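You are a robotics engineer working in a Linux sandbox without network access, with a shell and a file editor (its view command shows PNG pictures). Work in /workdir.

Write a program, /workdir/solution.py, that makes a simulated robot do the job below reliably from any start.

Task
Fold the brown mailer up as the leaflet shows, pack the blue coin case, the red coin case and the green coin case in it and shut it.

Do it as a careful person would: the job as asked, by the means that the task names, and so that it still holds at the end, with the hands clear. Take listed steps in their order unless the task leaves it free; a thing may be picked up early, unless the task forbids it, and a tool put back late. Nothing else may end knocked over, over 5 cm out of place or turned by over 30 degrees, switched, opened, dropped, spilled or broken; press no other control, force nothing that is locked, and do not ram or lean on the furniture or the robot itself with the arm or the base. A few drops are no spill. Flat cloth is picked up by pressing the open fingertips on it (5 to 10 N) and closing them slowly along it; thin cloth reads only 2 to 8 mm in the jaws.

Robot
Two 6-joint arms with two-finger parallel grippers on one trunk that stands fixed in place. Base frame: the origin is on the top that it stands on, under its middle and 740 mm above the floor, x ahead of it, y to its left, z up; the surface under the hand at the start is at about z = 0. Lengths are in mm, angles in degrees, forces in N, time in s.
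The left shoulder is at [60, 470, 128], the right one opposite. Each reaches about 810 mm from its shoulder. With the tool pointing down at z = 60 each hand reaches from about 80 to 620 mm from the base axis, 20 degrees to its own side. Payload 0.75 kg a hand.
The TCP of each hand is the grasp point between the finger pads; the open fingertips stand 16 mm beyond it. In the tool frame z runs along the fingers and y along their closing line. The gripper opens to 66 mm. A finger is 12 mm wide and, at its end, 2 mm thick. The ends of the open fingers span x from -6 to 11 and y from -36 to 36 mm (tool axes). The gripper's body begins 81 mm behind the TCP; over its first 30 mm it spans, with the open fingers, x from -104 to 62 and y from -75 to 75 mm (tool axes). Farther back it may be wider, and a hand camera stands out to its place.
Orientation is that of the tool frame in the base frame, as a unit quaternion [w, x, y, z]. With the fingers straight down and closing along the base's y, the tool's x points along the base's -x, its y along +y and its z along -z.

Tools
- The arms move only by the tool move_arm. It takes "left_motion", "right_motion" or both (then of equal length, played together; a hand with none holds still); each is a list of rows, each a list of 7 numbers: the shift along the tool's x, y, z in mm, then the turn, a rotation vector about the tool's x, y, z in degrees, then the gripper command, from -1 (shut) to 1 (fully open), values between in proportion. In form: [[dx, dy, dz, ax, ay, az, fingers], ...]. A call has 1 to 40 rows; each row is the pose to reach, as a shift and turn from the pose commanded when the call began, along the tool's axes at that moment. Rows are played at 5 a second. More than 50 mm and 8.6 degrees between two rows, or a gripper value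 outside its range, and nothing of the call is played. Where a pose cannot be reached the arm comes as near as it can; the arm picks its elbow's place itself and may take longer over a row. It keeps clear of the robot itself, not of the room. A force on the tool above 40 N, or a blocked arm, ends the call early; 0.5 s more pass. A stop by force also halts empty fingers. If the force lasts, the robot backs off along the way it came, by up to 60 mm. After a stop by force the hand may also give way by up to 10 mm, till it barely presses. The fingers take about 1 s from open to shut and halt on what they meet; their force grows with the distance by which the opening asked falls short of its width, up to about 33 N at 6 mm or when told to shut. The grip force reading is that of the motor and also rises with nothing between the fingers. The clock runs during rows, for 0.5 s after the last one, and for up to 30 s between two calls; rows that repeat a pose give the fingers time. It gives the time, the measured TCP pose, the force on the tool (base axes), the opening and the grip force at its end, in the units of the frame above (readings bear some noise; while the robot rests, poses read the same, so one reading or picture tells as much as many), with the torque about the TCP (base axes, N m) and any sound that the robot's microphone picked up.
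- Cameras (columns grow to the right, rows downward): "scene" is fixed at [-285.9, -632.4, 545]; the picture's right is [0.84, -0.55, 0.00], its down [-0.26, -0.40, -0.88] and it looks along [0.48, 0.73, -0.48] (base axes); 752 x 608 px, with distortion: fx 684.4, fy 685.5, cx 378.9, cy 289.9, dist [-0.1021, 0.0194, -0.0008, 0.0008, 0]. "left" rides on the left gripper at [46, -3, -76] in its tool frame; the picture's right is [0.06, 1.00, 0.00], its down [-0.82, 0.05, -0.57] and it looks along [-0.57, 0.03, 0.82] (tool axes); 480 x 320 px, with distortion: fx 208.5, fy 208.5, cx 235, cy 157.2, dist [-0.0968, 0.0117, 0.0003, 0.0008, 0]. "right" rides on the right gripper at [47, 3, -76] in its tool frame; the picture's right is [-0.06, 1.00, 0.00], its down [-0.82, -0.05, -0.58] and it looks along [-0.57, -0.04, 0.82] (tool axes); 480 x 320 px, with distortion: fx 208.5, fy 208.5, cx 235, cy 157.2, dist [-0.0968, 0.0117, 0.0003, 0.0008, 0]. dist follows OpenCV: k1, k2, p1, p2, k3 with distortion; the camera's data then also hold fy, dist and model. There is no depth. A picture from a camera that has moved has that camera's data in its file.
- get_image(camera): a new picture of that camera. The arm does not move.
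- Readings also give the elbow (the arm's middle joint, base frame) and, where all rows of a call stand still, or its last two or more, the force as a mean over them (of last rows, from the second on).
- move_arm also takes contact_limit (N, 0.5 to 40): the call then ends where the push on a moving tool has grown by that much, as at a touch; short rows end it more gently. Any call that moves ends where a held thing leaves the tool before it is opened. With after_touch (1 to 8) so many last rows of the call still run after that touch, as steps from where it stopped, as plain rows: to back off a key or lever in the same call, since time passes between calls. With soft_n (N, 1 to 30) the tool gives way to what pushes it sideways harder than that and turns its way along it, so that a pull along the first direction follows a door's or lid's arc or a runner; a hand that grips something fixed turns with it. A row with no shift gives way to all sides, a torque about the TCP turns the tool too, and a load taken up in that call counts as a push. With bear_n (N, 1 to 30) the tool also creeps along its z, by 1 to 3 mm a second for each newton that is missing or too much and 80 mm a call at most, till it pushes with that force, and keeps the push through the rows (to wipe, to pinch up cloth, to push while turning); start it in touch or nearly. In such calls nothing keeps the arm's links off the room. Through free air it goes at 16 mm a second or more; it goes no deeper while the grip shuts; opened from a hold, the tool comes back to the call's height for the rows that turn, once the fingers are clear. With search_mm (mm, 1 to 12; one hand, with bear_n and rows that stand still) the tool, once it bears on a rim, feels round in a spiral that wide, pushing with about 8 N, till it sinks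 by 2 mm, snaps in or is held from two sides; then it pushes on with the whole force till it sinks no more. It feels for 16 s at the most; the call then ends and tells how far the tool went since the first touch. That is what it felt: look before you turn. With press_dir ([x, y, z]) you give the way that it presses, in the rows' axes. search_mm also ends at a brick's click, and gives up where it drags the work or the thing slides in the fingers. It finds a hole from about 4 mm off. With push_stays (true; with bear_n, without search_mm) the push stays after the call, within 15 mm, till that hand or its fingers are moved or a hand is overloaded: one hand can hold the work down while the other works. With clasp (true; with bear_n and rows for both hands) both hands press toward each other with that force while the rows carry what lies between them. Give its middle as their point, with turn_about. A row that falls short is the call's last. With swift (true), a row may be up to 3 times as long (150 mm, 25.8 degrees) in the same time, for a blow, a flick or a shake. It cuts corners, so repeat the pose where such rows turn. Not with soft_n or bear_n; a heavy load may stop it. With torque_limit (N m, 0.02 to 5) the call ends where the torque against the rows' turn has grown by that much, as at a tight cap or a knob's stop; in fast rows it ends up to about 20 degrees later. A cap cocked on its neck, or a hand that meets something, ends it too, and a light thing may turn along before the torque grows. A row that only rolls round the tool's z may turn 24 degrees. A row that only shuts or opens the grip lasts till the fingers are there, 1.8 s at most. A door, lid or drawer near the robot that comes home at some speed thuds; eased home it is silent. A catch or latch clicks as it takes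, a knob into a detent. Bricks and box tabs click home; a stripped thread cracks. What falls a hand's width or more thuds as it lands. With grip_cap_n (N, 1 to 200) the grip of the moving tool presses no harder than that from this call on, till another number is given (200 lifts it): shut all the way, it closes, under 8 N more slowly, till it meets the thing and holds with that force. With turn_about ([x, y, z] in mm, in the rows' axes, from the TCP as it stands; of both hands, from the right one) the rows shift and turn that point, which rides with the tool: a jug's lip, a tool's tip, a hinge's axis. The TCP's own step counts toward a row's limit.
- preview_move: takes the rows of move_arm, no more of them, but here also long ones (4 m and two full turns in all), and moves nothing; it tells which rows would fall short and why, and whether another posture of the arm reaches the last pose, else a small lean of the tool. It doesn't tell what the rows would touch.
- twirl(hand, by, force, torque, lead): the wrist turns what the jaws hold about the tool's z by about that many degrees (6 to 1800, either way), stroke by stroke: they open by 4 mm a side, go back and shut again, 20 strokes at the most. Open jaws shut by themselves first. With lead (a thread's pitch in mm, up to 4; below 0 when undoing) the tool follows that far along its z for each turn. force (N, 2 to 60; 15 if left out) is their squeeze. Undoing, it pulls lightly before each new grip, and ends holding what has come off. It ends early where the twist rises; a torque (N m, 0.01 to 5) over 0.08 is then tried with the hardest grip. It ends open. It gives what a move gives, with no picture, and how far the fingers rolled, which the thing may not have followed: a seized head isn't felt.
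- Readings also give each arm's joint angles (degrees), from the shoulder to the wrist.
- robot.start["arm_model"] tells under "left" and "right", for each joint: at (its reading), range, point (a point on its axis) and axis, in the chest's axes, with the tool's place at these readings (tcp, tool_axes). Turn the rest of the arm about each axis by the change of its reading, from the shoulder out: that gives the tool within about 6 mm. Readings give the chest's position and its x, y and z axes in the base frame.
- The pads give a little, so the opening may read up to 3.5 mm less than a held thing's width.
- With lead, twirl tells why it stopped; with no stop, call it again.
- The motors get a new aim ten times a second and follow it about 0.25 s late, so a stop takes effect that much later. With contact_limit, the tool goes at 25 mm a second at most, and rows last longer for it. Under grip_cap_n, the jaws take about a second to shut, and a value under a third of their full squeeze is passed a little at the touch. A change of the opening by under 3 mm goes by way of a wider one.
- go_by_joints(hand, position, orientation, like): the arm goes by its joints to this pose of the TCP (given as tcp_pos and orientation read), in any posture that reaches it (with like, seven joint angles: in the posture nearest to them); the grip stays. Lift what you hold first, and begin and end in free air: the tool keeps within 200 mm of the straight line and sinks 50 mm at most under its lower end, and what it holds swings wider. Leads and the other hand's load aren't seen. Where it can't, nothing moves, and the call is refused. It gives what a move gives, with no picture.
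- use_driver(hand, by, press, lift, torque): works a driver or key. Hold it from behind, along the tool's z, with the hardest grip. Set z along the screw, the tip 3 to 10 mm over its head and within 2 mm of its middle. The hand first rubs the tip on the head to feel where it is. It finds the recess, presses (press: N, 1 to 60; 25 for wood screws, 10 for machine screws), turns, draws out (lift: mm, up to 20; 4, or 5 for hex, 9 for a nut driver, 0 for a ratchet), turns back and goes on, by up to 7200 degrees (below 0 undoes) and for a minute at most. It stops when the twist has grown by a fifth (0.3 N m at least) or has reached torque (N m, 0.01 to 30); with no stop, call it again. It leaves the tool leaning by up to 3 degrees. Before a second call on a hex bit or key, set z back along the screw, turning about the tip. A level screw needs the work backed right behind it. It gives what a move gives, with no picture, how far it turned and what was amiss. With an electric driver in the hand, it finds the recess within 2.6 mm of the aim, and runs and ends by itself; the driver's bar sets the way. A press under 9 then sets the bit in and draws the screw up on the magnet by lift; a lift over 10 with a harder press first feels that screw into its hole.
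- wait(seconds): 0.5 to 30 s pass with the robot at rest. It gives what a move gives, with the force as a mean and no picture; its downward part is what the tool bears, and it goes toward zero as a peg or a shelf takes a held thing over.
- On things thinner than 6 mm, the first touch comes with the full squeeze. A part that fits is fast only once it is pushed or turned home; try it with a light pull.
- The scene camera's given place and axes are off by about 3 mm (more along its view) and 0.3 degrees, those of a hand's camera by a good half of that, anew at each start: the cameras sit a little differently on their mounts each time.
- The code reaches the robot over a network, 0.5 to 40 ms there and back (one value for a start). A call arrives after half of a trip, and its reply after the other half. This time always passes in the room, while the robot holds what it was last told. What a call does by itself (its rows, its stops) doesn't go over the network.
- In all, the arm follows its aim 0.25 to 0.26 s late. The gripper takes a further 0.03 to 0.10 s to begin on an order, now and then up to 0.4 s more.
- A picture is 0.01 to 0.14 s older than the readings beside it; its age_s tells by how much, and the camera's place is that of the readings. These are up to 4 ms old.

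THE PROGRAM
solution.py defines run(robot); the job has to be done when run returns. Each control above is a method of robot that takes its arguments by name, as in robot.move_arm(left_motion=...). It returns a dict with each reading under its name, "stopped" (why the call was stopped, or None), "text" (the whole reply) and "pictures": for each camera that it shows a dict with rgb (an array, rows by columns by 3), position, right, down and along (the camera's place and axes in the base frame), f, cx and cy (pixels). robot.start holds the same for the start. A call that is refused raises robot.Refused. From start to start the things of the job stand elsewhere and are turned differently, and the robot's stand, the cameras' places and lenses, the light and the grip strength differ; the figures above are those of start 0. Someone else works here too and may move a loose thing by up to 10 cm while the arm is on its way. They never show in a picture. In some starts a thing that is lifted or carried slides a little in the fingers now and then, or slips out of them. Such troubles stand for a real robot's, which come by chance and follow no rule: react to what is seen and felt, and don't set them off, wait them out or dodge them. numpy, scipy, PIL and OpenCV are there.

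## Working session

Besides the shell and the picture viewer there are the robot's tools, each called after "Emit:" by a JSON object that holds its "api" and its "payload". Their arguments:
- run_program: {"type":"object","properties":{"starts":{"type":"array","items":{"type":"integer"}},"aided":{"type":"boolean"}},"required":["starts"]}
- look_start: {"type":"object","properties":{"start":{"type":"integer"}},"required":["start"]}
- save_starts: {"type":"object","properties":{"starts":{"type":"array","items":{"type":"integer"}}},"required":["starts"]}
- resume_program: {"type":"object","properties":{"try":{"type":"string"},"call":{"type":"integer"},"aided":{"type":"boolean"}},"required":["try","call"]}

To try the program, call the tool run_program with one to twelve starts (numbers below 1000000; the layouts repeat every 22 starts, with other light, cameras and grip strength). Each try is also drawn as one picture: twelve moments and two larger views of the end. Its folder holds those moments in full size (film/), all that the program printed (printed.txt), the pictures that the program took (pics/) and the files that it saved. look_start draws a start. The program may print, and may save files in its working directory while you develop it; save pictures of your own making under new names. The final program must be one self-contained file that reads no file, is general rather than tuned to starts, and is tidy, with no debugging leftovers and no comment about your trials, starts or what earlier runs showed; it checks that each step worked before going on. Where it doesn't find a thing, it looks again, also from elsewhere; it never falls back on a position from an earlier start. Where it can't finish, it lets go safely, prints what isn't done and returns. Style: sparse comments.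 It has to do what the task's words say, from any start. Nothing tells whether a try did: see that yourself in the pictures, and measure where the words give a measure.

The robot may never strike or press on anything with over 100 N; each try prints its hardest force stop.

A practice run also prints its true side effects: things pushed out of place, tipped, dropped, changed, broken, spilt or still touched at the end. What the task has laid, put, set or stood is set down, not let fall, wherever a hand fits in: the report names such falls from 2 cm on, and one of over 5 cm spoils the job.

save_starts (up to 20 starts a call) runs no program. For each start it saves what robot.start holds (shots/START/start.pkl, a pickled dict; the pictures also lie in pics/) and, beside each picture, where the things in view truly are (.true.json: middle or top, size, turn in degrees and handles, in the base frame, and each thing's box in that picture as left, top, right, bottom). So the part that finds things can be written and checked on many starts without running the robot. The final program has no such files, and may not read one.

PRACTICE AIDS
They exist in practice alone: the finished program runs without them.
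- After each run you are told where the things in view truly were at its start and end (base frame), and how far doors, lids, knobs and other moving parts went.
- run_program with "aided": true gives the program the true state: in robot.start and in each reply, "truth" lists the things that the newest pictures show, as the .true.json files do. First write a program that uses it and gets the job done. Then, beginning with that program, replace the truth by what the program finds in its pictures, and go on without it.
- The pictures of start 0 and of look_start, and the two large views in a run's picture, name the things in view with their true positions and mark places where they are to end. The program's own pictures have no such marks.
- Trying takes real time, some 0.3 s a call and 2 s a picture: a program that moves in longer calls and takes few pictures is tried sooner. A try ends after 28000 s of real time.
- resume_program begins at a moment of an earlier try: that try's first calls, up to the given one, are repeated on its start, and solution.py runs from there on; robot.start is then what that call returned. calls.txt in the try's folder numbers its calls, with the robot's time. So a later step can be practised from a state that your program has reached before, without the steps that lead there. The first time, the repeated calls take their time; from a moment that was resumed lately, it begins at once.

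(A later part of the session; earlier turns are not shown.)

View /workdir/v/a.png

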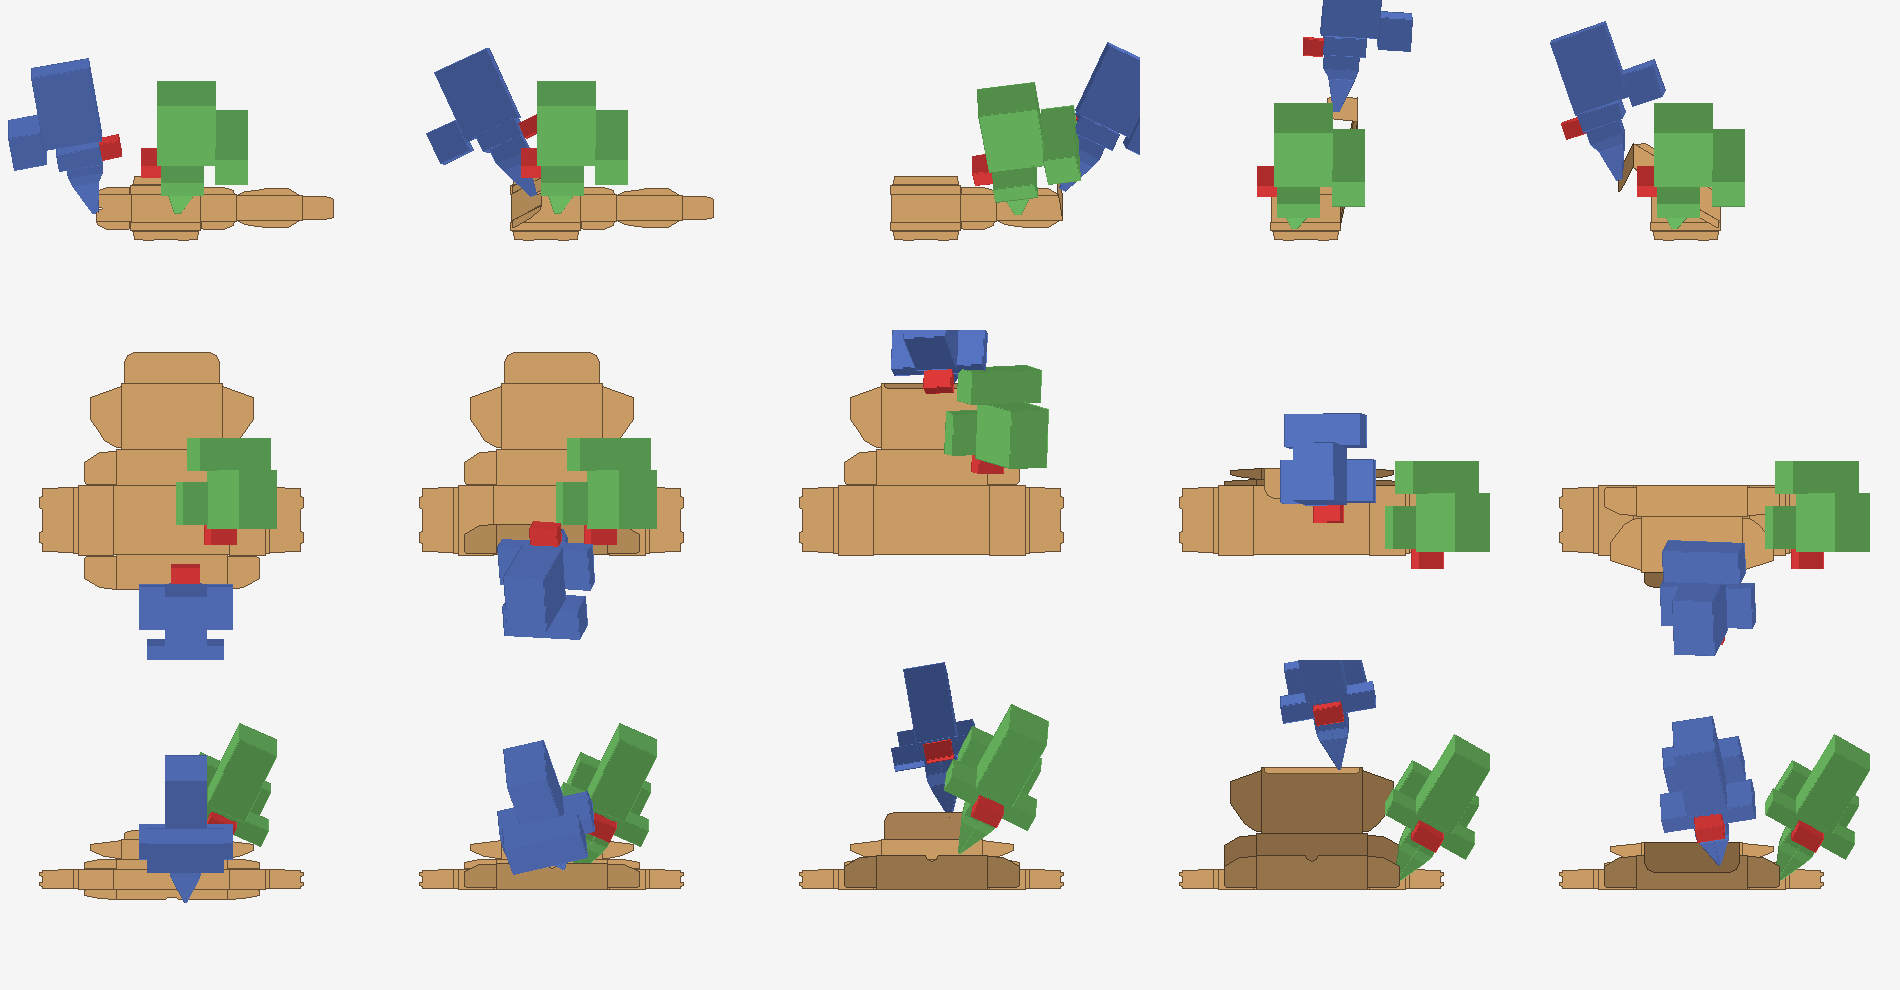

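```bash
cd /workdir && ls -la . src runs | head -100 && cat mk.sh last.sh && cat src/kin.py src/cam.py
```

```text
.:
total 124
drwxr-xr-x  9 agent agent  4096 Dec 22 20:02 .
drwxr-xr-x 22 root  root   4096 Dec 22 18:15 ..
drwxr-xr-x  2 agent agent  4096 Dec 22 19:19 __pycache__
-rw-r--r--  1 agent agent   902 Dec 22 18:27 an1.py
-rw-r--r--  1 agent agent   867 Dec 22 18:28 an2.py
-rw-r--r--  1 agent agent  4693 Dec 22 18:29 an3.py
-rw-r--r--  1 agent agent  1519 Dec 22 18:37 an4.py
-rw-r--r--  1 agent agent   742 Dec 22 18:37 an5.py
-rw-r--r--  1 agent agent   670 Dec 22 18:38 an6.py
-rw-r--r--  1 agent agent  1027 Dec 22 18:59 an7.py
-rw-r--r--  1 agent agent  1474 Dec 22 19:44 an8.py
-rw-r--r--  1 agent agent  1098 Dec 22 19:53 an9.py
-rw-r--r--  1 agent agent  1242 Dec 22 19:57 des1.py
-rw-r--r--  1 agent agent  2028 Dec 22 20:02 des2.py
-rw-r--r--  1 agent agent   444 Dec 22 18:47 dump.py
-rw-r--r--  1 agent agent  3961 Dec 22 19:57 geo.py
-rw-r--r--  1 agent agent  1150 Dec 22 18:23 geo1.py
lrwxrwxrwx  1 agent agent    25 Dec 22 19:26 last -> /workdir/runs/013_start7/
-rwxr-xr-x  1 agent agent   145 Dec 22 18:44 last.sh
-rwxr-xr-x  1 agent agent   142 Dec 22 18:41 mk.sh
-rw-r--r--  1 agent agent   643 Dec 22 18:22 mont.py
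drwxr-xr-x  2 agent agent  4096 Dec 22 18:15 pics
drwxr-xr-x 15 agent agent  4096 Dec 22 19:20 runs
drwxr-xr-x 22 agent agent  4096 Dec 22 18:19 shots
-rw-r--r--  1 agent agent 15653 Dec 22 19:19 solution.py
drwxr-xr-x  2 agent agent  4096 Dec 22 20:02 src
drwxr-xr-x  3 agent agent  4096 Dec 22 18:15 start0
drwxr-xr-x  2 agent agent  4096 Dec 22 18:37 v

runs:
total 60
drwxr-xr-x 15 agent agent 4096 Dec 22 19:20 .
drwxr-xr-x  9 agent agent 4096 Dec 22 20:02 ..
drwxr-xr-x  3 agent agent 4096 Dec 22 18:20 002_start1
drwxr-xr-x  4 agent agent 4096 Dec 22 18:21 003_start0
drwxr-xr-x  4 agent agent 4096 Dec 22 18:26 004_start7
drwxr-xr-x  4 agent agent 4096 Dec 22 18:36 005_start3
drwxr-xr-x  4 agent agent 4096 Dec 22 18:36 005_start7
drwxr-xr-x  4 agent agent 4096 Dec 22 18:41 006_start7
drwxr-xr-x  4 agent agent 4096 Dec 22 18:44 007_start7
drwxr-xr-x  4 agent agent 4096 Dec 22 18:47 008_start7
drwxr-xr-x  4 agent agent 4096 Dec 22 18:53 009_start7
drwxr-xr-x  4 agent agent 4096 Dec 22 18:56 010_start7
drwxr-xr-x  4 agent agent 4096 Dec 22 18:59 011_start7
drwxr-xr-x  4 agent agent 4096 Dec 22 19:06 012_start7
drwxr-xr-x  4 agent agent 4096 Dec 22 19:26 013_start7

src:
total 68
drwxr-xr-x 2 agent agent 4096 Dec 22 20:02 .
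drwxr-xr-x 9 agent agent 4096 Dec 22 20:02 ..
-rw-r--r-- 1 agent agent 7532 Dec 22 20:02 arm.py
-rw-r--r-- 1 agent agent 6581 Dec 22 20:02 arm_old.py
-rw-r--r-- 1 agent agent 2391 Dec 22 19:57 box.py
-rw-r--r-- 1 agent agent 1628 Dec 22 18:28 cam.py
-rw-r--r-- 1 agent agent 2006 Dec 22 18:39 dev.py
-rw-r--r-- 1 agent agent 2166 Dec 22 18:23 e1.py
-rw-r--r-- 1 agent agent 1547 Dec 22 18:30 e2.py
-rw-r--r-- 1 agent agent  933 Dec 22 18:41 e3.py
-rw-r--r-- 1 agent agent 1506 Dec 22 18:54 e4.py
-rw-r--r-- 1 agent agent 1891 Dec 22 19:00 e5.py
-rw-r--r-- 1 agent agent 2438 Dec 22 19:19 e6.py
-rw-r--r-- 1 agent agent 3000 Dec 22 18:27 kin.py
-rw-r--r-- 1 agent agent  836 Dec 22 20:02 paths.py
#!/bin/bash
cd /workdir; cat src/kin.py src/cam.py src/arm.py src/dev.py src/$1.py > solution.py; python3 -m py_compile solution.py; date +%T
#!/bin/bash
cd /workdir; R=$(ls -dt runs/*/ | head -1); ln -sfn /workdir/$R last; date +%T; echo $R; cut -c1-260 last/notes.txt | tail -${1:-80}
import numpy as np
from scipy.spatial.transform import Rotation as Rot

def rot(axis, deg):
    axis = np.asarray(axis, float)
    return Rot.from_rotvec(axis / np.linalg.norm(axis) * np.radians(deg)).as_matrix()
def rx(d):
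    c, s = np.cos(np.radians(d)), np.sin(np.radians(d))
    return np.array([[1, 0, 0], [0, c, -s], [0, s, c]])
def ry(d):
    c, s = np.cos(np.radians(d)), np.sin(np.radians(d))
    return np.array([[c, 0, s], [0, 1, 0], [-s, 0, c]])
def rz(d):
    c, s = np.cos(np.radians(d)), np.sin(np.radians(d))
    return np.array([[c, -s, 0], [s, c, 0], [0, 0, 1]])
def q2R(q): return Rot.from_quat([q[1], q[2], q[3], q[0]]).as_matrix()
def R2q(R):
    q = Rot.from_matrix(R).as_quat()
    return [float(q[3]), float(q[0]), float(q[1]), float(q[2])]
def rvec(R): return Rot.from_matrix(R).as_rotvec(degrees=True)
def vec2R(v): return Rot.from_rotvec(v, degrees=True).as_matrix()
DOWN = np.diag([-1., 1, -1])

SHOULDER = {'left': np.array([60., 470., 128.]), 'right': np.array([60., -470., 128.])}
SIDE = {'left': 1, 'right': -1}
UPPER, FORE, HAND, CRANK = 305.94, 300.0, 199.7, 11.31
LIMITS = np.array([[-175, 175], [-104, 70], [2, 178], [-175, 175], [-105, 126], [-175, 175]], float)

def chain(hand, q):
    """Points on the six joint axes, the axes, and the tool's pose."""
    s = SIDE[hand]
    A = rz(-s * q[0])
    p0 = SHOULDER[hand]
    elbow = p0 + A @ ry(q[1] + CRANK)[:, 2] * UPPER
    B = A @ ry(q[1] + q[2])
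    wrist = elbow + B[:, 2] * FORE
    C = B @ rz(-s * q[3])
    D = C @ ry(q[4])
    R = D @ rz(-s * q[5])
    p = wrist + D[:, 2] * HAND
    axes = np.array([[0, 0, -s], A[:, 1], A[:, 1], -s * B[:, 2], C[:, 1], -s * D[:, 2]])
    return np.array([p0, p0, elbow, wrist, wrist, wrist]), axes, p, R

def fk(hand, q): return chain(hand, q)[2:]

def jacobian(hand, q):
    pts, axes, p, _ = chain(hand, q)
    return np.vstack([np.cross(axes, p - pts).T, axes.T])

def ik(hand, p, R, like=None):
    s = SIDE[hand]
    w = np.asarray(p) - R[:, 2] * HAND - SHOULDER[hand]
    az = np.degrees(np.arctan2(w[1], w[0]))
    d = np.linalg.norm(w)
    if d > UPPER + FORE - 1: return None
    polar = np.degrees(np.arctan2(np.hypot(w[0], w[1]), w[2]))
    a = np.degrees(np.arccos(np.clip((UPPER ** 2 + d * d - FORE ** 2) / (2 * UPPER * d), -1, 1)))
    b = np.degrees(np.arccos(np.clip((FORE ** 2 + d * d - UPPER ** 2) / (2 * FORE * d), -1, 1)))
    q1 = polar - a - CRANK
    q2 = polar + b - q1
    M = (rz(az) @ ry(q1 + q2)).T @ R
    pitch = np.degrees(np.arccos(np.clip(M[2, 2], -1, 1)))
    r1 = np.degrees(np.arctan2(M[1, 2], M[0, 2]))
    r2 = np.degrees(np.arctan2(M[2, 1], -M[2, 0]))
    wrap = lambda x: (x + 180) % 360 - 180
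    qs = [np.array([-s * az, q1, q2, -s * r1, pitch, -s * r2]),
          np.array([-s * az, q1, q2, wrap(-s * r1 + 180), -pitch, wrap(-s * r2 + 180)])]
    return qs[0] if like is None else min(qs, key=lambda q: np.abs(q - like).sum())

def joints(reading, hand): return np.array(reading[hand + '_joint angles'])[[0, 1, 3, 4, 5, 6]]
import cv2

class Cam:
    """A picture with its lens; C holds the camera's right, down and along as columns."""
    def __init__(self, pic):
        self.rgb = np.asarray(pic['rgb'])
        self.p = np.array(pic['position'], float)
        u, _, vt = np.linalg.svd(np.array([pic['right'], pic['down'], pic['along']], float).T)
        self.C = u @ vt
        self.f = np.array([pic['f'], pic.get('fy', pic['f'])], float)
        self.c = np.array([pic['cx'], pic['cy']], float)
        self.dist = np.array(pic.get('dist', [0] * 5), float)
        self.h, self.w = self.rgb.shape[:2]

    def project(self, X, p=None, C=None):
        Y = (np.asarray(X, float) - (self.p if p is None else p)) @ (self.C if C is None else C)
        z = np.maximum(Y[..., 2], 1e-3)
        x, y = np.clip(Y[..., 0] / z, -2.2, 2.2), np.clip(Y[..., 1] / z, -2.2, 2.2)
        k1, k2, p1, p2, k3 = self.dist
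        r = x * x + y * y
        g = 1 + r * (k1 + r * (k2 + r * k3))
        uv = np.stack([x * g + 2 * p1 * x * y + p2 * (r + 2 * x * x), y * g + p1 * (r + 2 * y * y) + 2 * p2 * x * y], -1)
        return np.where(((Y[..., 2] > 5) & (r < 4))[..., None], uv * self.f + self.c, -1e3)

    def rays(self, uv):
        K = np.array([[self.f[0], 0, self.c[0]], [0, self.f[1], self.c[1]], [0, 0, 1]])
        crit = (cv2.TERM_CRITERIA_COUNT, 20, 0)
        xy = cv2.undistortPointsIter(np.asarray(uv, float).reshape(-1, 1, 2), K, self.dist, None, None, crit)[:, 0]
        return np.c_[xy, np.ones(len(xy))] @ self.C.T

    def on_plane(self, uv, z):
        d = self.rays(uv)
        return self.p + d * ((z - self.p[2]) / d[:, 2])[:, None]
```

```bash
cd /workdir && cat src/box.py src/arm.py src/paths.py src/dev.py
```

```text
def both(half): return half + [(u, -v) for u, v in half[::-1]]

def blank():
    """Each panel's parent, a point on its crease, the way out from it, and its outline, all on the flat blank.
    u runs toward the lid and v to the left of that."""
    notch = [(-112, 10), (-105, 7), (-102, 0.01)]
    panels = {
        'base': (None, None, None, both([(-55.5, 93.4), (55.5, 93.4)])),
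        'front': ('base', (-55.5, 0), (-1, 0), both([(-55.5, 89.8), (-112, 89.8)] + notch)),
        'back': ('base', (55.5, 0), (1, 0), both([(55.5, 89.8), (113.4, 89.8)])),
        'lid': ('back', (113.4, 0), (1, 0), both([(113.4, 82), (221.1, 82)])),
        'tuck': ('lid', (221.1, 0), (1, 0), both([(221.1, 76.5), (255, 76.5), (266, 71.5), (271, 60)]))}
    for s in (1, -1):
        def add(name, parent, v, outline):
            panels[name, s] = (parent, (0, s * v), (0, s), [(a, s * b) for a, b in outline])
        ear = [(58.5, 89.8), (58.5, 137), (62, 140.5), (94, 140.5), (109, 116), (111, 89.8)]
        add('back ear', 'back', 89.8, ear)
        add('front ear', 'front', 89.8, [(-a, b) for a, b in ear])
        add('outer', 'base', 93.4, [(-56.5, 93.4), (-56.5, 151.2), (56.5, 151.2), (56.5, 93.4)])
        add('top', ('outer', s), 151.2, [(-53, 151.2), (-53, 158.2), (53, 158.2), (53, 151.2)])
        add('inner', ('top', s), 158.2, [(-52.5, 158.2), (-50.5, 208), (-38, 208), (-36, 213), (-20, 213), (-18, 208),
                                         (18, 208), (20, 213), (36, 213), (38, 208), (50.5, 208), (52.5, 158.2)])
        add('wing', 'lid', 82, [(117, 82), (117.5, 90), (120, 96), (129.5, 108), (146, 120), (162.5, 131.2), (197.6, 131.2), (216, 82)])
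    return panels

PANELS = blank()
CARD = 3.

def fold(angles):
    """For each panel, the turn and shift that take it from the flat blank to its place at these angles."""
    out = {}
    for name, (parent, at, way, _) in PANELS.items():
        if parent is None:
            out[name] = np.eye(3), np.zeros(3)
            continue
        A, t = out[parent]
        h = np.array([*at, CARD / 2])
        R = rot([way[1], -way[0], 0], angles.get(name, 0))
        out[name] = A @ R, t + A @ (h - R @ h)
    return out

def held(cam, lu=0, lv=0):
    """A hand that points down with its camera toward this bearing, then leans its wrist toward +u and +v."""
    return vec2R([-lv, lu, 0]) @ rz(cam) @ np.diag([1., -1, -1])

HANDS = ('left', 'right')
FRICTION = np.array([.18, 1.0, .5, .14, .18, .17])
COMPLY = np.array([.25, .14, .16, .23, .23, .5])
SAG = np.array([[0, 0, 0, 0], [-1.01, -.9, .09, -.69], [0, -.42, -.16, 0], [0, 0, -.93, -.27], [0, 0, -.3, -.16], [0, 0, 0, .86]])
TIP = np.array([2.5, 0, 16])

class Stuck(Exception):
    pass

def levers(hand, q):
    pts, axes, p, R = chain(hand, q)
    links = np.array([pts[2] - pts[1], pts[3] - pts[2], p - pts[3], R[:, 0] * 100])
    return axes @ np.cross(links, [0, 0, -1]).T / 300

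def jaw(gap): return float(np.clip(gap / 33 - 1, -1, 1))

class Arm:
    """A pose is x, y, z of the point between the fingertips, the three angles of held(), and the opening.
    The soft joints are led ahead of their aim by their sag, their friction and the load that they are to bear."""

    def __init__(self, rig, hand):
        self.rig, self.hand = rig, hand
        self.shift, self.offset = np.zeros(3), np.zeros(6)
        self.lean, self.bias, self.load = np.zeros(6), np.zeros(6), 0.
        self.aim = np.r_[np.zeros(6), 66.]
        self.resync()

    def resync(self):
        self.cmd, self.q_aim, self.load = self.tcp, self.q, 0.
        self.aim = np.r_[self.pose, self.aim[6]]

    @property
    def tcp(self):
        r = self.rig.last
        return np.array(r[self.hand + '_tcp_pos']), q2R(r[self.hand + '_orientation'])

    @property
    def q(self):
        q = joints(self.rig.last, self.hand)
        fine = ik(self.hand, *self.tcp, q)
        return q if fine is None or np.abs(fine - q).max() > 1.5 else fine

    @property
    def pose(self):
        p, R = fk(self.hand, self.q + self.offset)
        w = -R[:, 2]
        lean = w[:2] / max(np.hypot(*w[:2]), 1e-9) * np.degrees(np.arccos(np.clip(w[2], -1, 1)))
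        x = vec2R([-lean[1], lean[0], 0]).T @ R[:, 0]
        mid = 100 * SIDE[self.hand]
        cam = (np.degrees(np.arctan2(x[1], x[0])) - mid + 180) % 360 - 180 + mid
        return np.r_[p + R @ TIP + self.shift, cam, lean]

    @property
    def gap(self): return self.rig.last[self.hand + '_finger_gap']

    @property
    def force(self): return np.array(self.rig.last[self.hand + '_ft_force'])

    @property
    def miss(self): return self.pose[:3] - self.aim[:3]

    def solve(self, x, like):
        R = held(*x[3:6])
        q = ik(self.hand, x[:3] - R @ TIP - self.shift, R, like)
        if q is None or (q < LIMITS[:, 0] + 2).any() or (q > LIMITS[:, 1] - 2).any():
            raise Stuck(f'the {self.hand} arm cannot reach {np.round(x[:6])}')
        return q - self.offset

    def led(self, q):
        push = COMPLY * jacobian(self.hand, q)[2] * -self.load / 1000
        return fk(self.hand, q + (SAG * levers(self.hand, q)).sum(1) + FRICTION * self.lean + self.bias + push)

    def route(self, poses, step=12., turn=6., ease=False):
        """Rows of even pace from the present aim through these poses."""
        way = np.array([self.aim, *poses], float)
        d = np.diff(way, axis=0)
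        spin = [np.linalg.norm(rvec(held(*a[3:6]).T @ held(*(a[3:6] + e[3:6] / 8)))) * 8 for a, e in zip(way, d)]
        cost = np.max([np.linalg.norm(d[:, :3], axis=1) / step, np.array(spin) / turn, np.abs(d[:, 6]) / 16], 0)
        s = np.r_[0, np.cumsum(cost + 1e-6)]
        pace = np.ones(max(1, int(np.ceil(s[-1] - 1e-3))))
        if ease: pace = np.r_[.4, pace, .35]
        return list(np.array([np.interp(np.cumsum(pace) / pace.sum() * s[-1], s, c) for c in way.T]).T)

    def commands(self, rows):
        qs = [self.q_aim]
        for x in rows:
            qs.append(self.solve(x, qs[-1]))
        out = []
        for q, x in zip(qs[1:], rows):
            self.lean = np.clip(self.lean + (q - self.q_aim) / .15, -1, 1)
            self.bias = self.bias * np.exp(-np.abs(q - self.q_aim).max() / 25)
            self.q_aim, self.aim = q, np.array(x, float)
            out.append((*self.led(q), jaw(x[6])))
        return out

    def follow(self, poses, step=12., turn=6., **kw):
        return self.rig.play({self: self.route(poses, step, turn)}, **kw)

    def travel(self, *poses): return self.rig.travel({self: poses})

    def moved(self, dx=0., dy=0., dz=0., gap=None):
        x = self.aim + [dx, dy, dz, 0, 0, 0, 0]
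        if gap is not None: x[6] = gap
        return x

    def settle(self, within=1., tries=3):
        for _ in range(tries):
            if np.linalg.norm(self.miss) < within: break
            err = self.q_aim - self.q
            for j in np.flatnonzero(np.abs(err) > .05):
                if np.sign(err[j]) * self.lean[j] > .6:
                    self.bias[j] += err[j] * .9
                else:
                    self.lean[j] = np.sign(err[j]) * .65
            self.rig.play({self: [self.aim]})

    def level(self, z):
        """The tips are known to be at this height now."""
        dz = z - self.pose[2]
        self.shift[2] += dz
        self.aim[2] += dz

    def touch(self, z, force=8., step=1.5):
        """Sinks until the tips bear on a surface that lies at this height."""
        while self.force[2] < force:
            if self.aim[2] < z - 22: raise Stuck(f'the {self.hand} hand found nothing to touch')
            self.follow([self.moved(dz=-step)])
        self.level(z)

    def press(self, z, force=16.):
        """Comes down on a surface at this height and goes on pressing on it."""
        self.load = force - 3
        x = self.moved()
        x[2] = z
        self.follow([x], step=3)
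        for _ in range(8):
            lack = force - self.force[2]
            if -8 < lack < 3: return self.level(z)
            give = (COMPLY * jacobian(self.hand, self.q_aim)[2] ** 2).sum() * np.pi / 180e3
            self.follow([self.moved(dz=-np.clip(lack * give, -3, 5))])
        raise Stuck(f'the {self.hand} hand found nothing to press on')

    def unload(self, dz=8.):
        self.load = 0.
        x = self.moved()
        x[2] = max(x[2], self.pose[2]) + dz
        return x

class Rig:
    def __init__(self, robot):
        self.robot, self.last = robot, robot.start
        self.left, self.right = Arm(self, 'left'), Arm(self, 'right')

    def travel(self, ways):
        return self.play({arm: arm.route(poses, 42, 13, True) for arm, poses in ways.items()}, swift=True)

    def play(self, rows, **kw):
        longest = (140, 25) if kw.get('swift') else (48, 8.4)
        cmds = {arm: self.even(arm.cmd, arm.commands(r), *longest) for arm, r in rows.items()}
        n = max(map(len, cmds.values()))
        heard = ''
        for i in range(0, n, 40):
            args = {}
            for arm, c in cmds.items():
                part = (c + [c[-1]] * (n - len(c)))[i:i + 40]
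                p0, R0 = arm.cmd
                args[arm.hand + '_motion'] = [[*map(float, R0.T @ (p - p0)), *map(float, rvec(R0.T @ R)), g] for p, R, g in part]
                arm.cmd = part[-1][:2]
            self.last = self.robot.move_arm(**args, **kw)
            heard += self.last['text']
            if self.last['stopped'] or 'out of reach' in self.last['text']:
                for arm in cmds: arm.resync()
                raise Stuck(str(self.last['stopped'] or 'out of reach'))
        return heard

    @staticmethod
    def even(a, cmds, step, turn):
        out = []
        for b in cmds:
            d, w = b[0] - a[0], rvec(a[1].T @ b[1])
            n = max(1, int(np.ceil(max(np.linalg.norm(d) / step, np.linalg.norm(w) / turn))))
            out += [(a[0] + d * k / n, a[1] @ vec2R(w * k / n), b[2]) for k in range(1, n + 1)]
            a = b
        return out

def cs(deg): return np.array([np.cos(np.radians(deg)), np.sin(np.radians(deg))])

def lifting(reach, angle, lean, slope, half, preload=3.5):
    """Where the tip belongs, outward from a crease and above the table, while it carries a flap up by its edge
    and then slides on to the flap's outer face. The finger's face overhangs by slope and lies half before the tip."""
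    along, out = cs(angle), cs(angle - 90)
    face = max(lean - slope, -slope) if angle + lean - slope < 90 else 90 - angle
    up, inward = cs(90 - face), cs(180 - face)
    overlap = np.interp(angle, [0, 35, 85], [1, 2, 13])
    gap = half - np.interp(angle, [0, 50, 90], [preload, preload, 0])
    if angle > 90: gap = np.interp(angle, [90, 130], [half, min(half, 2.5)])
    return [0, CARD / 2] + reach * along + CARD / 2 * out - overlap * up - gap * inward

import pickle, json
np.set_printoptions(precision=1, suppress=True, linewidth=200)
class Spy:
    def __init__(self, robot):
        self._r = robot; self.start = robot.start; self.Refused = robot.Refused
        self.log = [('start', {}, robot.start)]; self.n = 0; self.truth = {}
        self.out = open('notes.txt', 'w'); self._t(robot.start)
    def _t(self, r):
        for t in r.get('truth') or []:
            if isinstance(t, dict) and 'name' in t: self.truth[t['name'].replace('brown mailer ', '')] = dict(t, at=r.get('t'))
    def __getattr__(self, name):
        f = getattr(self._r, name)
        def g(**kw):
            r = f(**kw); self.n += 1
            self.log.append((name, kw, r))
            if r.get('pictures'): self._t(r)
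            for l in r['text'].split('\n'):
                if not l.startswith(('left_', 'right_', 't:', 'chest', 'taken')) and 'joints allow' not in l and l.strip() and not l.startswith('truth'): self.say('   #', self.n, l[:200])
            return r
        return g
    def say(self, *a):
        print(*a, file=self.out, flush=True)
    def save(self):
        pickle.dump(self.log, open('log.pkl', 'wb'))
    def state(self, cams=('scene',), tag=''):
        seen = {}
        for c in cams:
            r = self.get_image(camera=c)
            for t in r.get('truth') or []: seen[t['name'].replace('brown mailer ', '')] = t
        m = seen.get('brown mailer', {})
        self.say(f'[{self.n}] {tag} t={r.get("t")}', m.get('centre'), m.get('yaw'), m.get('tilt'), {k.replace('right ', 'R').replace('left ', 'L'): t['now'] for k, t in sorted(seen.items()) if 'now' in t and abs(t['now']) > .7})
        return seen
def tool(z, x):
    z = np.array(z, float) / np.linalg.norm(z)
    x = np.array(x, float); x = x - z * (x @ z); x /= np.linalg.norm(x)
    return np.c_[x, np.cross(z, x), z]
def run(robot):
    import traceback
    spy = Spy(robot)
    try: main(spy)
    except Exception: spy.say(traceback.format_exc()); print('ERROR')
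    spy.save()
```

```bash
cd /workdir && cat geo.py des2.py && cat src/e6.py
```

```text
import numpy as np, cv2
from scipy.spatial import ConvexHull
for f in ('kin','box'): exec(open(f'/workdir/src/{f}.py').read())
np.set_printoptions(precision=1,suppress=True,linewidth=200)
TIP=np.array([2.5,0,16])
def bx(x,y,z): return np.array([[a,b,c] for a in x for b in y for c in z],float)
def pieces(gap):
    P={}
    for s in (1,-1):
        sec=lambda z,x0,x1,t: [[x,s*(gap/2+y),z] for x in (x0,x1) for y in (0,t)]
        P[f'f{s}']=np.array(sec(16,-2,8,1.7)+sec(-38,-23,18,23),float)
        P[f'g{s}']=np.array(sec(-38,-23,18,23)+sec(-55,-29,28,26)+sec(-80,-29,28,26),float)
    P['rail']=bx((-38,30),(-75,75),(-80,-108)); P['cam']=bx((30,62),(-22,22),(-74,-100))
    P['big']=bx((-58,-110),(-62,62),(-92,-145)); P['motor']=bx((-58,35),(-33,33),(-108,-230))
    return {k:v-TIP for k,v in P.items()}
_c={}
def hulls(gap):
    g=int(round(gap/2)*2)
    if g not in _c:
        o={}
        for k,v in pieces(g).items():
            h=ConvexHull(v); eq=np.unique(h.equations.round(4),axis=0)
            pts=[v[a]+(v[b]-v[a])*t for s in h.simplices for a,b in((s[0],s[1]),(s[1],s[2]),(s[0],s[2])) for t in np.linspace(0,1,int(np.linalg.norm(v[a]-v[b])/9)+2)]
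            o[k]=(v,eq,np.unique(np.round(pts,1),axis=0),h.simplices)
        _c[g]=o
    return _c[g]
def cloud(name):
    P=np.array(PANELS[name][3],float); out=[]
    for a,b in zip(P,np.roll(P,-1,0)): out+=[a+(b-a)*t for t in np.linspace(0,1,int(np.linalg.norm(b-a)/3)+2)]
    for u in np.arange(P[:,0].min(),P[:,0].max(),8):
        for v in np.arange(P[:,1].min(),P[:,1].max(),8):
            if cv2.pointPolygonTest(P.astype(np.float32),(u,v),False)>0: out.append([u,v])
    return np.c_[np.array(out),np.full(len(out),1.5)]
CL={n:cloud(n) for n in PANELS}
def dist(X,p,R,gap,above=0):
    Y=(X-p)@R
    if above: Y=Y[np.linalg.norm(Y,axis=1)>above]
    if not len(Y): return 999,''
    return min(((Y@eq[:,:3].T+eq[:,3]).max(1).min(),k) for k,(v,eq,_,_) in hulls(gap).items())
def to_panels(p,R,gap,angles,skip=(),F=None):
    F=F or fold(angles); o={}
    for n,(A,t) in F.items():
        if n in skip: continue
        X=CL[n]@A.T+t
        if X[:,2].max()<4: continue
        d,k=dist(X,p,R,gap); o[n]=(d-1.5,k)
    return o
def to_table(p,R,gap): return min(((v@R.T+p)[:,2].min(),k) for k,(v,*_) in hulls(gap).items() if k[0]!='f')
def hand_hand(a,b):
    X=np.vstack([h[2] for h in hulls(a[2]).values()])@a[1].T+a[0]; Y=np.vstack([h[2] for h in hulls(b[2]).values()])@b[1].T+b[0]
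    return min(dist(X,*b),dist(Y,*a))
def draw(items,eye,ctr,size=(520,400),sc=1.1):
    z=np.array(eye,float); z/=np.linalg.norm(z); x=np.cross([0,0,1] if abs(z[2])<.99 else [1,0,0],z); x/=np.linalg.norm(x); y=np.cross(z,x)
    W,H=size; im=np.full((H,W,3),245,np.uint8); zb=np.full((H,W),-1e9,np.float32); gx,gy=np.meshgrid(np.arange(W),np.arange(H))
    for P,col in items:
        Q=(P-ctr)@np.c_[x,y,z]; S=np.c_[W/2+Q[:,0]*sc,H/2-Q[:,1]*sc,Q[:,2]]
        n=np.cross(S-S.mean(0),np.roll(S,-1,0)-S.mean(0)).sum(0); m=np.zeros((H,W),np.uint8); pts=S[:,:2].round().astype(np.int32); cv2.fillPoly(m,[pts],1)
        if len(P)>3: cv2.polylines(m,[pts],True,2)
        if abs(n[2])<1e-6*np.linalg.norm(n)+1e-9: continue
        yy,xx=np.nonzero(m); c=S.mean(0); d=np.clip(c[2]-(n[0]*(xx-c[0])+n[1]*(yy-c[1]))/n[2],S[:,2].min(),S[:,2].max())
        nn=np.cross(P-P.mean(0),np.roll(P,-1,0)-P.mean(0)).sum(0); sh=.55+.45*abs(nn@[.3,.5,.8])/np.linalg.norm(nn)
        ok=d>zb[yy,xx]; yy,xx=yy[ok],xx[ok]; zb[yy,xx]=d[ok]; im[yy,xx]=np.array(col)*sh*np.where(m[yy,xx]==2,.5,1)[:,None]
    return im
def scene(angles,hands,T=(np.eye(3),np.zeros(3))):
    it=[]
    for n,(A,t) in fold(angles).items():
        P=np.array(PANELS[n][3],float); it.append(((np.c_[P,np.full(len(P),1.5)]@A.T+t)@T[0].T+T[1],(110,170,220)))
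    for (p,R,g),col in zip(hands,((200,120,90),(100,190,110))):
        for k,(v,eq,_,S) in hulls(g).items(): it+=[(v[s]@R.T+p,(60,60,230) if k=='cam' else col) for s in S]
    return it
from geo import *
exec(open('src/paths.py').read())
def H(x): return np.array(x[:3],float),held(*x[3:6]),x[6]
def q_of(hand,c,yaw,x):
    p,R,_=H(x); B=rz(yaw); p=B@p+[*c,0]; R=B@R
    q=ik(hand,p-R@TIP,R)
    if q is None: return 'UNREACH'
    w=p-R@(TIP+[0,0,199.7]); return f'q{q.round().astype(int)} D{np.linalg.norm(w-SHOULDER[hand]):.0f} w{w.round().astype(int)}'
def report(tag,A,hands,c=(68,215),yaw=5,skip=()):
    s=f'{tag}: '
    if len(hands)==2: d,k=hand_hand(H(hands['left']),H(hands['right'])); s+=f'hands {d:.0f}{k} '
    for h,x in hands.items():
        o=to_panels(*H(x),A); near=sorted(o.items(),key=lambda t:t[1][0])[:3]
        s+=f'\n    {h} table {to_table(*H(x))[0]:.0f} '+' '.join(f"{n if isinstance(n,str) else n[0]+'RL'[n[1]>0]}:{d:.0f}{k}" for n,(d,k) in near if d<30)+' '+q_of(h,c,yaw,x)
    print(s); return scene(A,[H(x) for x in hands.values()])
def sheet(frames,eyes,ctr,out='v/a.png',sc=.9,size=(400,330)):
    cv2.imwrite(out,np.vstack([np.hstack([draw(f,e,np.array(ctr),size,sc) for f in frames]) for e in eyes]))
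if __name__=='__main__':
    fr=[]
    hold=[20,-35,3,-180,0,-25,0]
    for th in (0,45,90,120,150):
        l=np.interp(th,[0,45,150],[10,25,25]); a,z=lifting(56.5,th,l,10,5.5)
        fr.append(report(f'front {th}',{'front':th},{'left':[-55.5-a,np.interp(th,[90,150],[-22,-18]),z,0,-l,np.interp(th,[40,120],[0,15]),0],'right':hold}))
    hold=[150,-45,3,-180,-8,-27,0]
    for th in (0,50,100):
        l=np.interp(th,[0,45,100],[10,25,25]); a,z=lifting(50,th,l,10,5.5)
        fr.append(report(f'tuck {th}',{'front':90,'tuck':th},{'left':[221.1+a,-30,z,180,l,np.interp(th,[0,100],[0,10]),0],'right':hold}))
    hold=[-18,-135,3,-180,0,-30,0]
    for th in (0,40,80,115,148):
        A={'front':90,'tuck':95,'back':th}; R,t=fold(A)['tuck']; p=R@[256,-45,-4]+t
        fr.append(report(f'lid {th}',A,{'left':[*p,180,np.interp(th,[0,150],[30,-20]),10,0],'right':hold}))
    sheet([fr[i] for i in (0,4,7,10,12)],[(0,-1,.25),(0,0,1),(-1,0,.3)],(40,-30,80),size=(380,330),sc=.62)
ROWS={55: [[1.777, 10.989, 13.773, 1.029, 0.349, -0.02, -1.0], [2.034, 18.139, 17.611, 1.161, 0.396, -0.02, -1.0], [2.196, 25.578, 21.446, 1.21, 0.416, -0.019, -1.0], [1.375, 31.901, -0.173, -0.391, -0.056, -0.017, -1.0], [1.984, 35.436, 2.364, 0.888, 0.33, -0.017, -1.0], [2.111, 42.177, -1.75, 1.141, 0.41, -0.016, -1.0], [2.129, 50.52, -6.35, 1.109, 0.407, -0.015, -1.0], [2.169, 59.592, -8.948, 1.075, 0.404, -0.014, -1.0], [2.228, 68.928, -9.427, 1.04, 0.401, -0.014, -1.0], [2.301, 77.897, -7.837, 1.007, 0.399, -0.013, -1.0], [2.375, 85.399, -4.821, 0.98, 0.397, -0.013, -1.0], [2.454, 92.105, -0.33, 0.956, 0.395, -0.013, -1.0], [2.494, 97.902, 5.455, 0.89, 0.382, -0.013, -1.0], [2.309, 103.287, 12.308, 0.572, 0.305, -0.012, -1.0], [2.388, 106.135, 19.921, 0.563, 0.305, -0.012, -1.0]], 58: [[0.314, 1.89, -5.703,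 0.336, 0.087, 0.0, -1.0], [-0.184, -3.948, -25.492, -0.621, -0.16, 0.007, -1.0], [-1.504, -9.07, -31.568, -0.604, -0.167, 0.016, -1.0], [-2.229, -14.992, -36.696, -0.6, -0.177, 0.02, -1.0], [-2.463, -20.581, -40.735, -0.874, -0.257, 0.02, -1.0], [-2.457, -27.731, -43.537, -0.879, -0.269, 0.02, -1.0], [-2.424, -35.411, -45.03, -0.85, -0.272, 0.019, -1.0], [-2.395, -43.278, -45.171, -0.82, -0.276, 0.019, -1.0], [-2.371, -51.093, -43.957, -0.79, -0.279, 0.018, -1.0], [-2.353, -58.623, -41.423, -0.76, -0.282, 0.018, -1.0], [-2.342, -65.642, -37.645, -0.731, -0.286, 0.017, -1.0], [-2.337, -71.936, -32.736, -0.705, -0.288, 0.016, -1.0], [-2.338, -77.317, -26.845, -0.681, -0.291, 0.015, -1.0]], 59: [[0.054, -14.546, 3.818, 0.059, -0.007, -0.002, -1.0], [0.109, -29.101, 7.61, 0.118, -0.014, -0.003, -1.0]]}
def main(robot):
    mv=lambda i: robot.move_arm(right_motion=ROWS[i])
    robot.wait(seconds=30); robot.state(('right',),'held 40')
    mv(58); mv(59); robot.state(('right',),'released')
    mv(55); robot.wait(seconds=30); robot.state(('right',),'held 30 more')
    mv(58); mv(59); robot.state(('right',),'released')
    robot.move_arm(left_motion=[[0,0,-20,0,0,0,1],[0,0,-40,0,0,0,1]])
    robot.state(('right','left'),'holder up')
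    rig=Rig(robot); rig.last=robot.wait(seconds=.5); R=rig.right; R.__init__(rig,'right'); R.grip=-1; R.shift=np.array([2,0,-6.])
    B=rz(5.3);c0=np.array([128,150.3,0]); W=lambda u,v,z:B@[u,v,z]+c0
    R.swing(W(0,-200,70),B@DOWN)
    R.go(W(0,-180,42))
    for v in (-158,-150,-142,-134,-126,-110):
        R.go(W(0,v,42),step=4); robot.state(('right',),f'push {v}')
```

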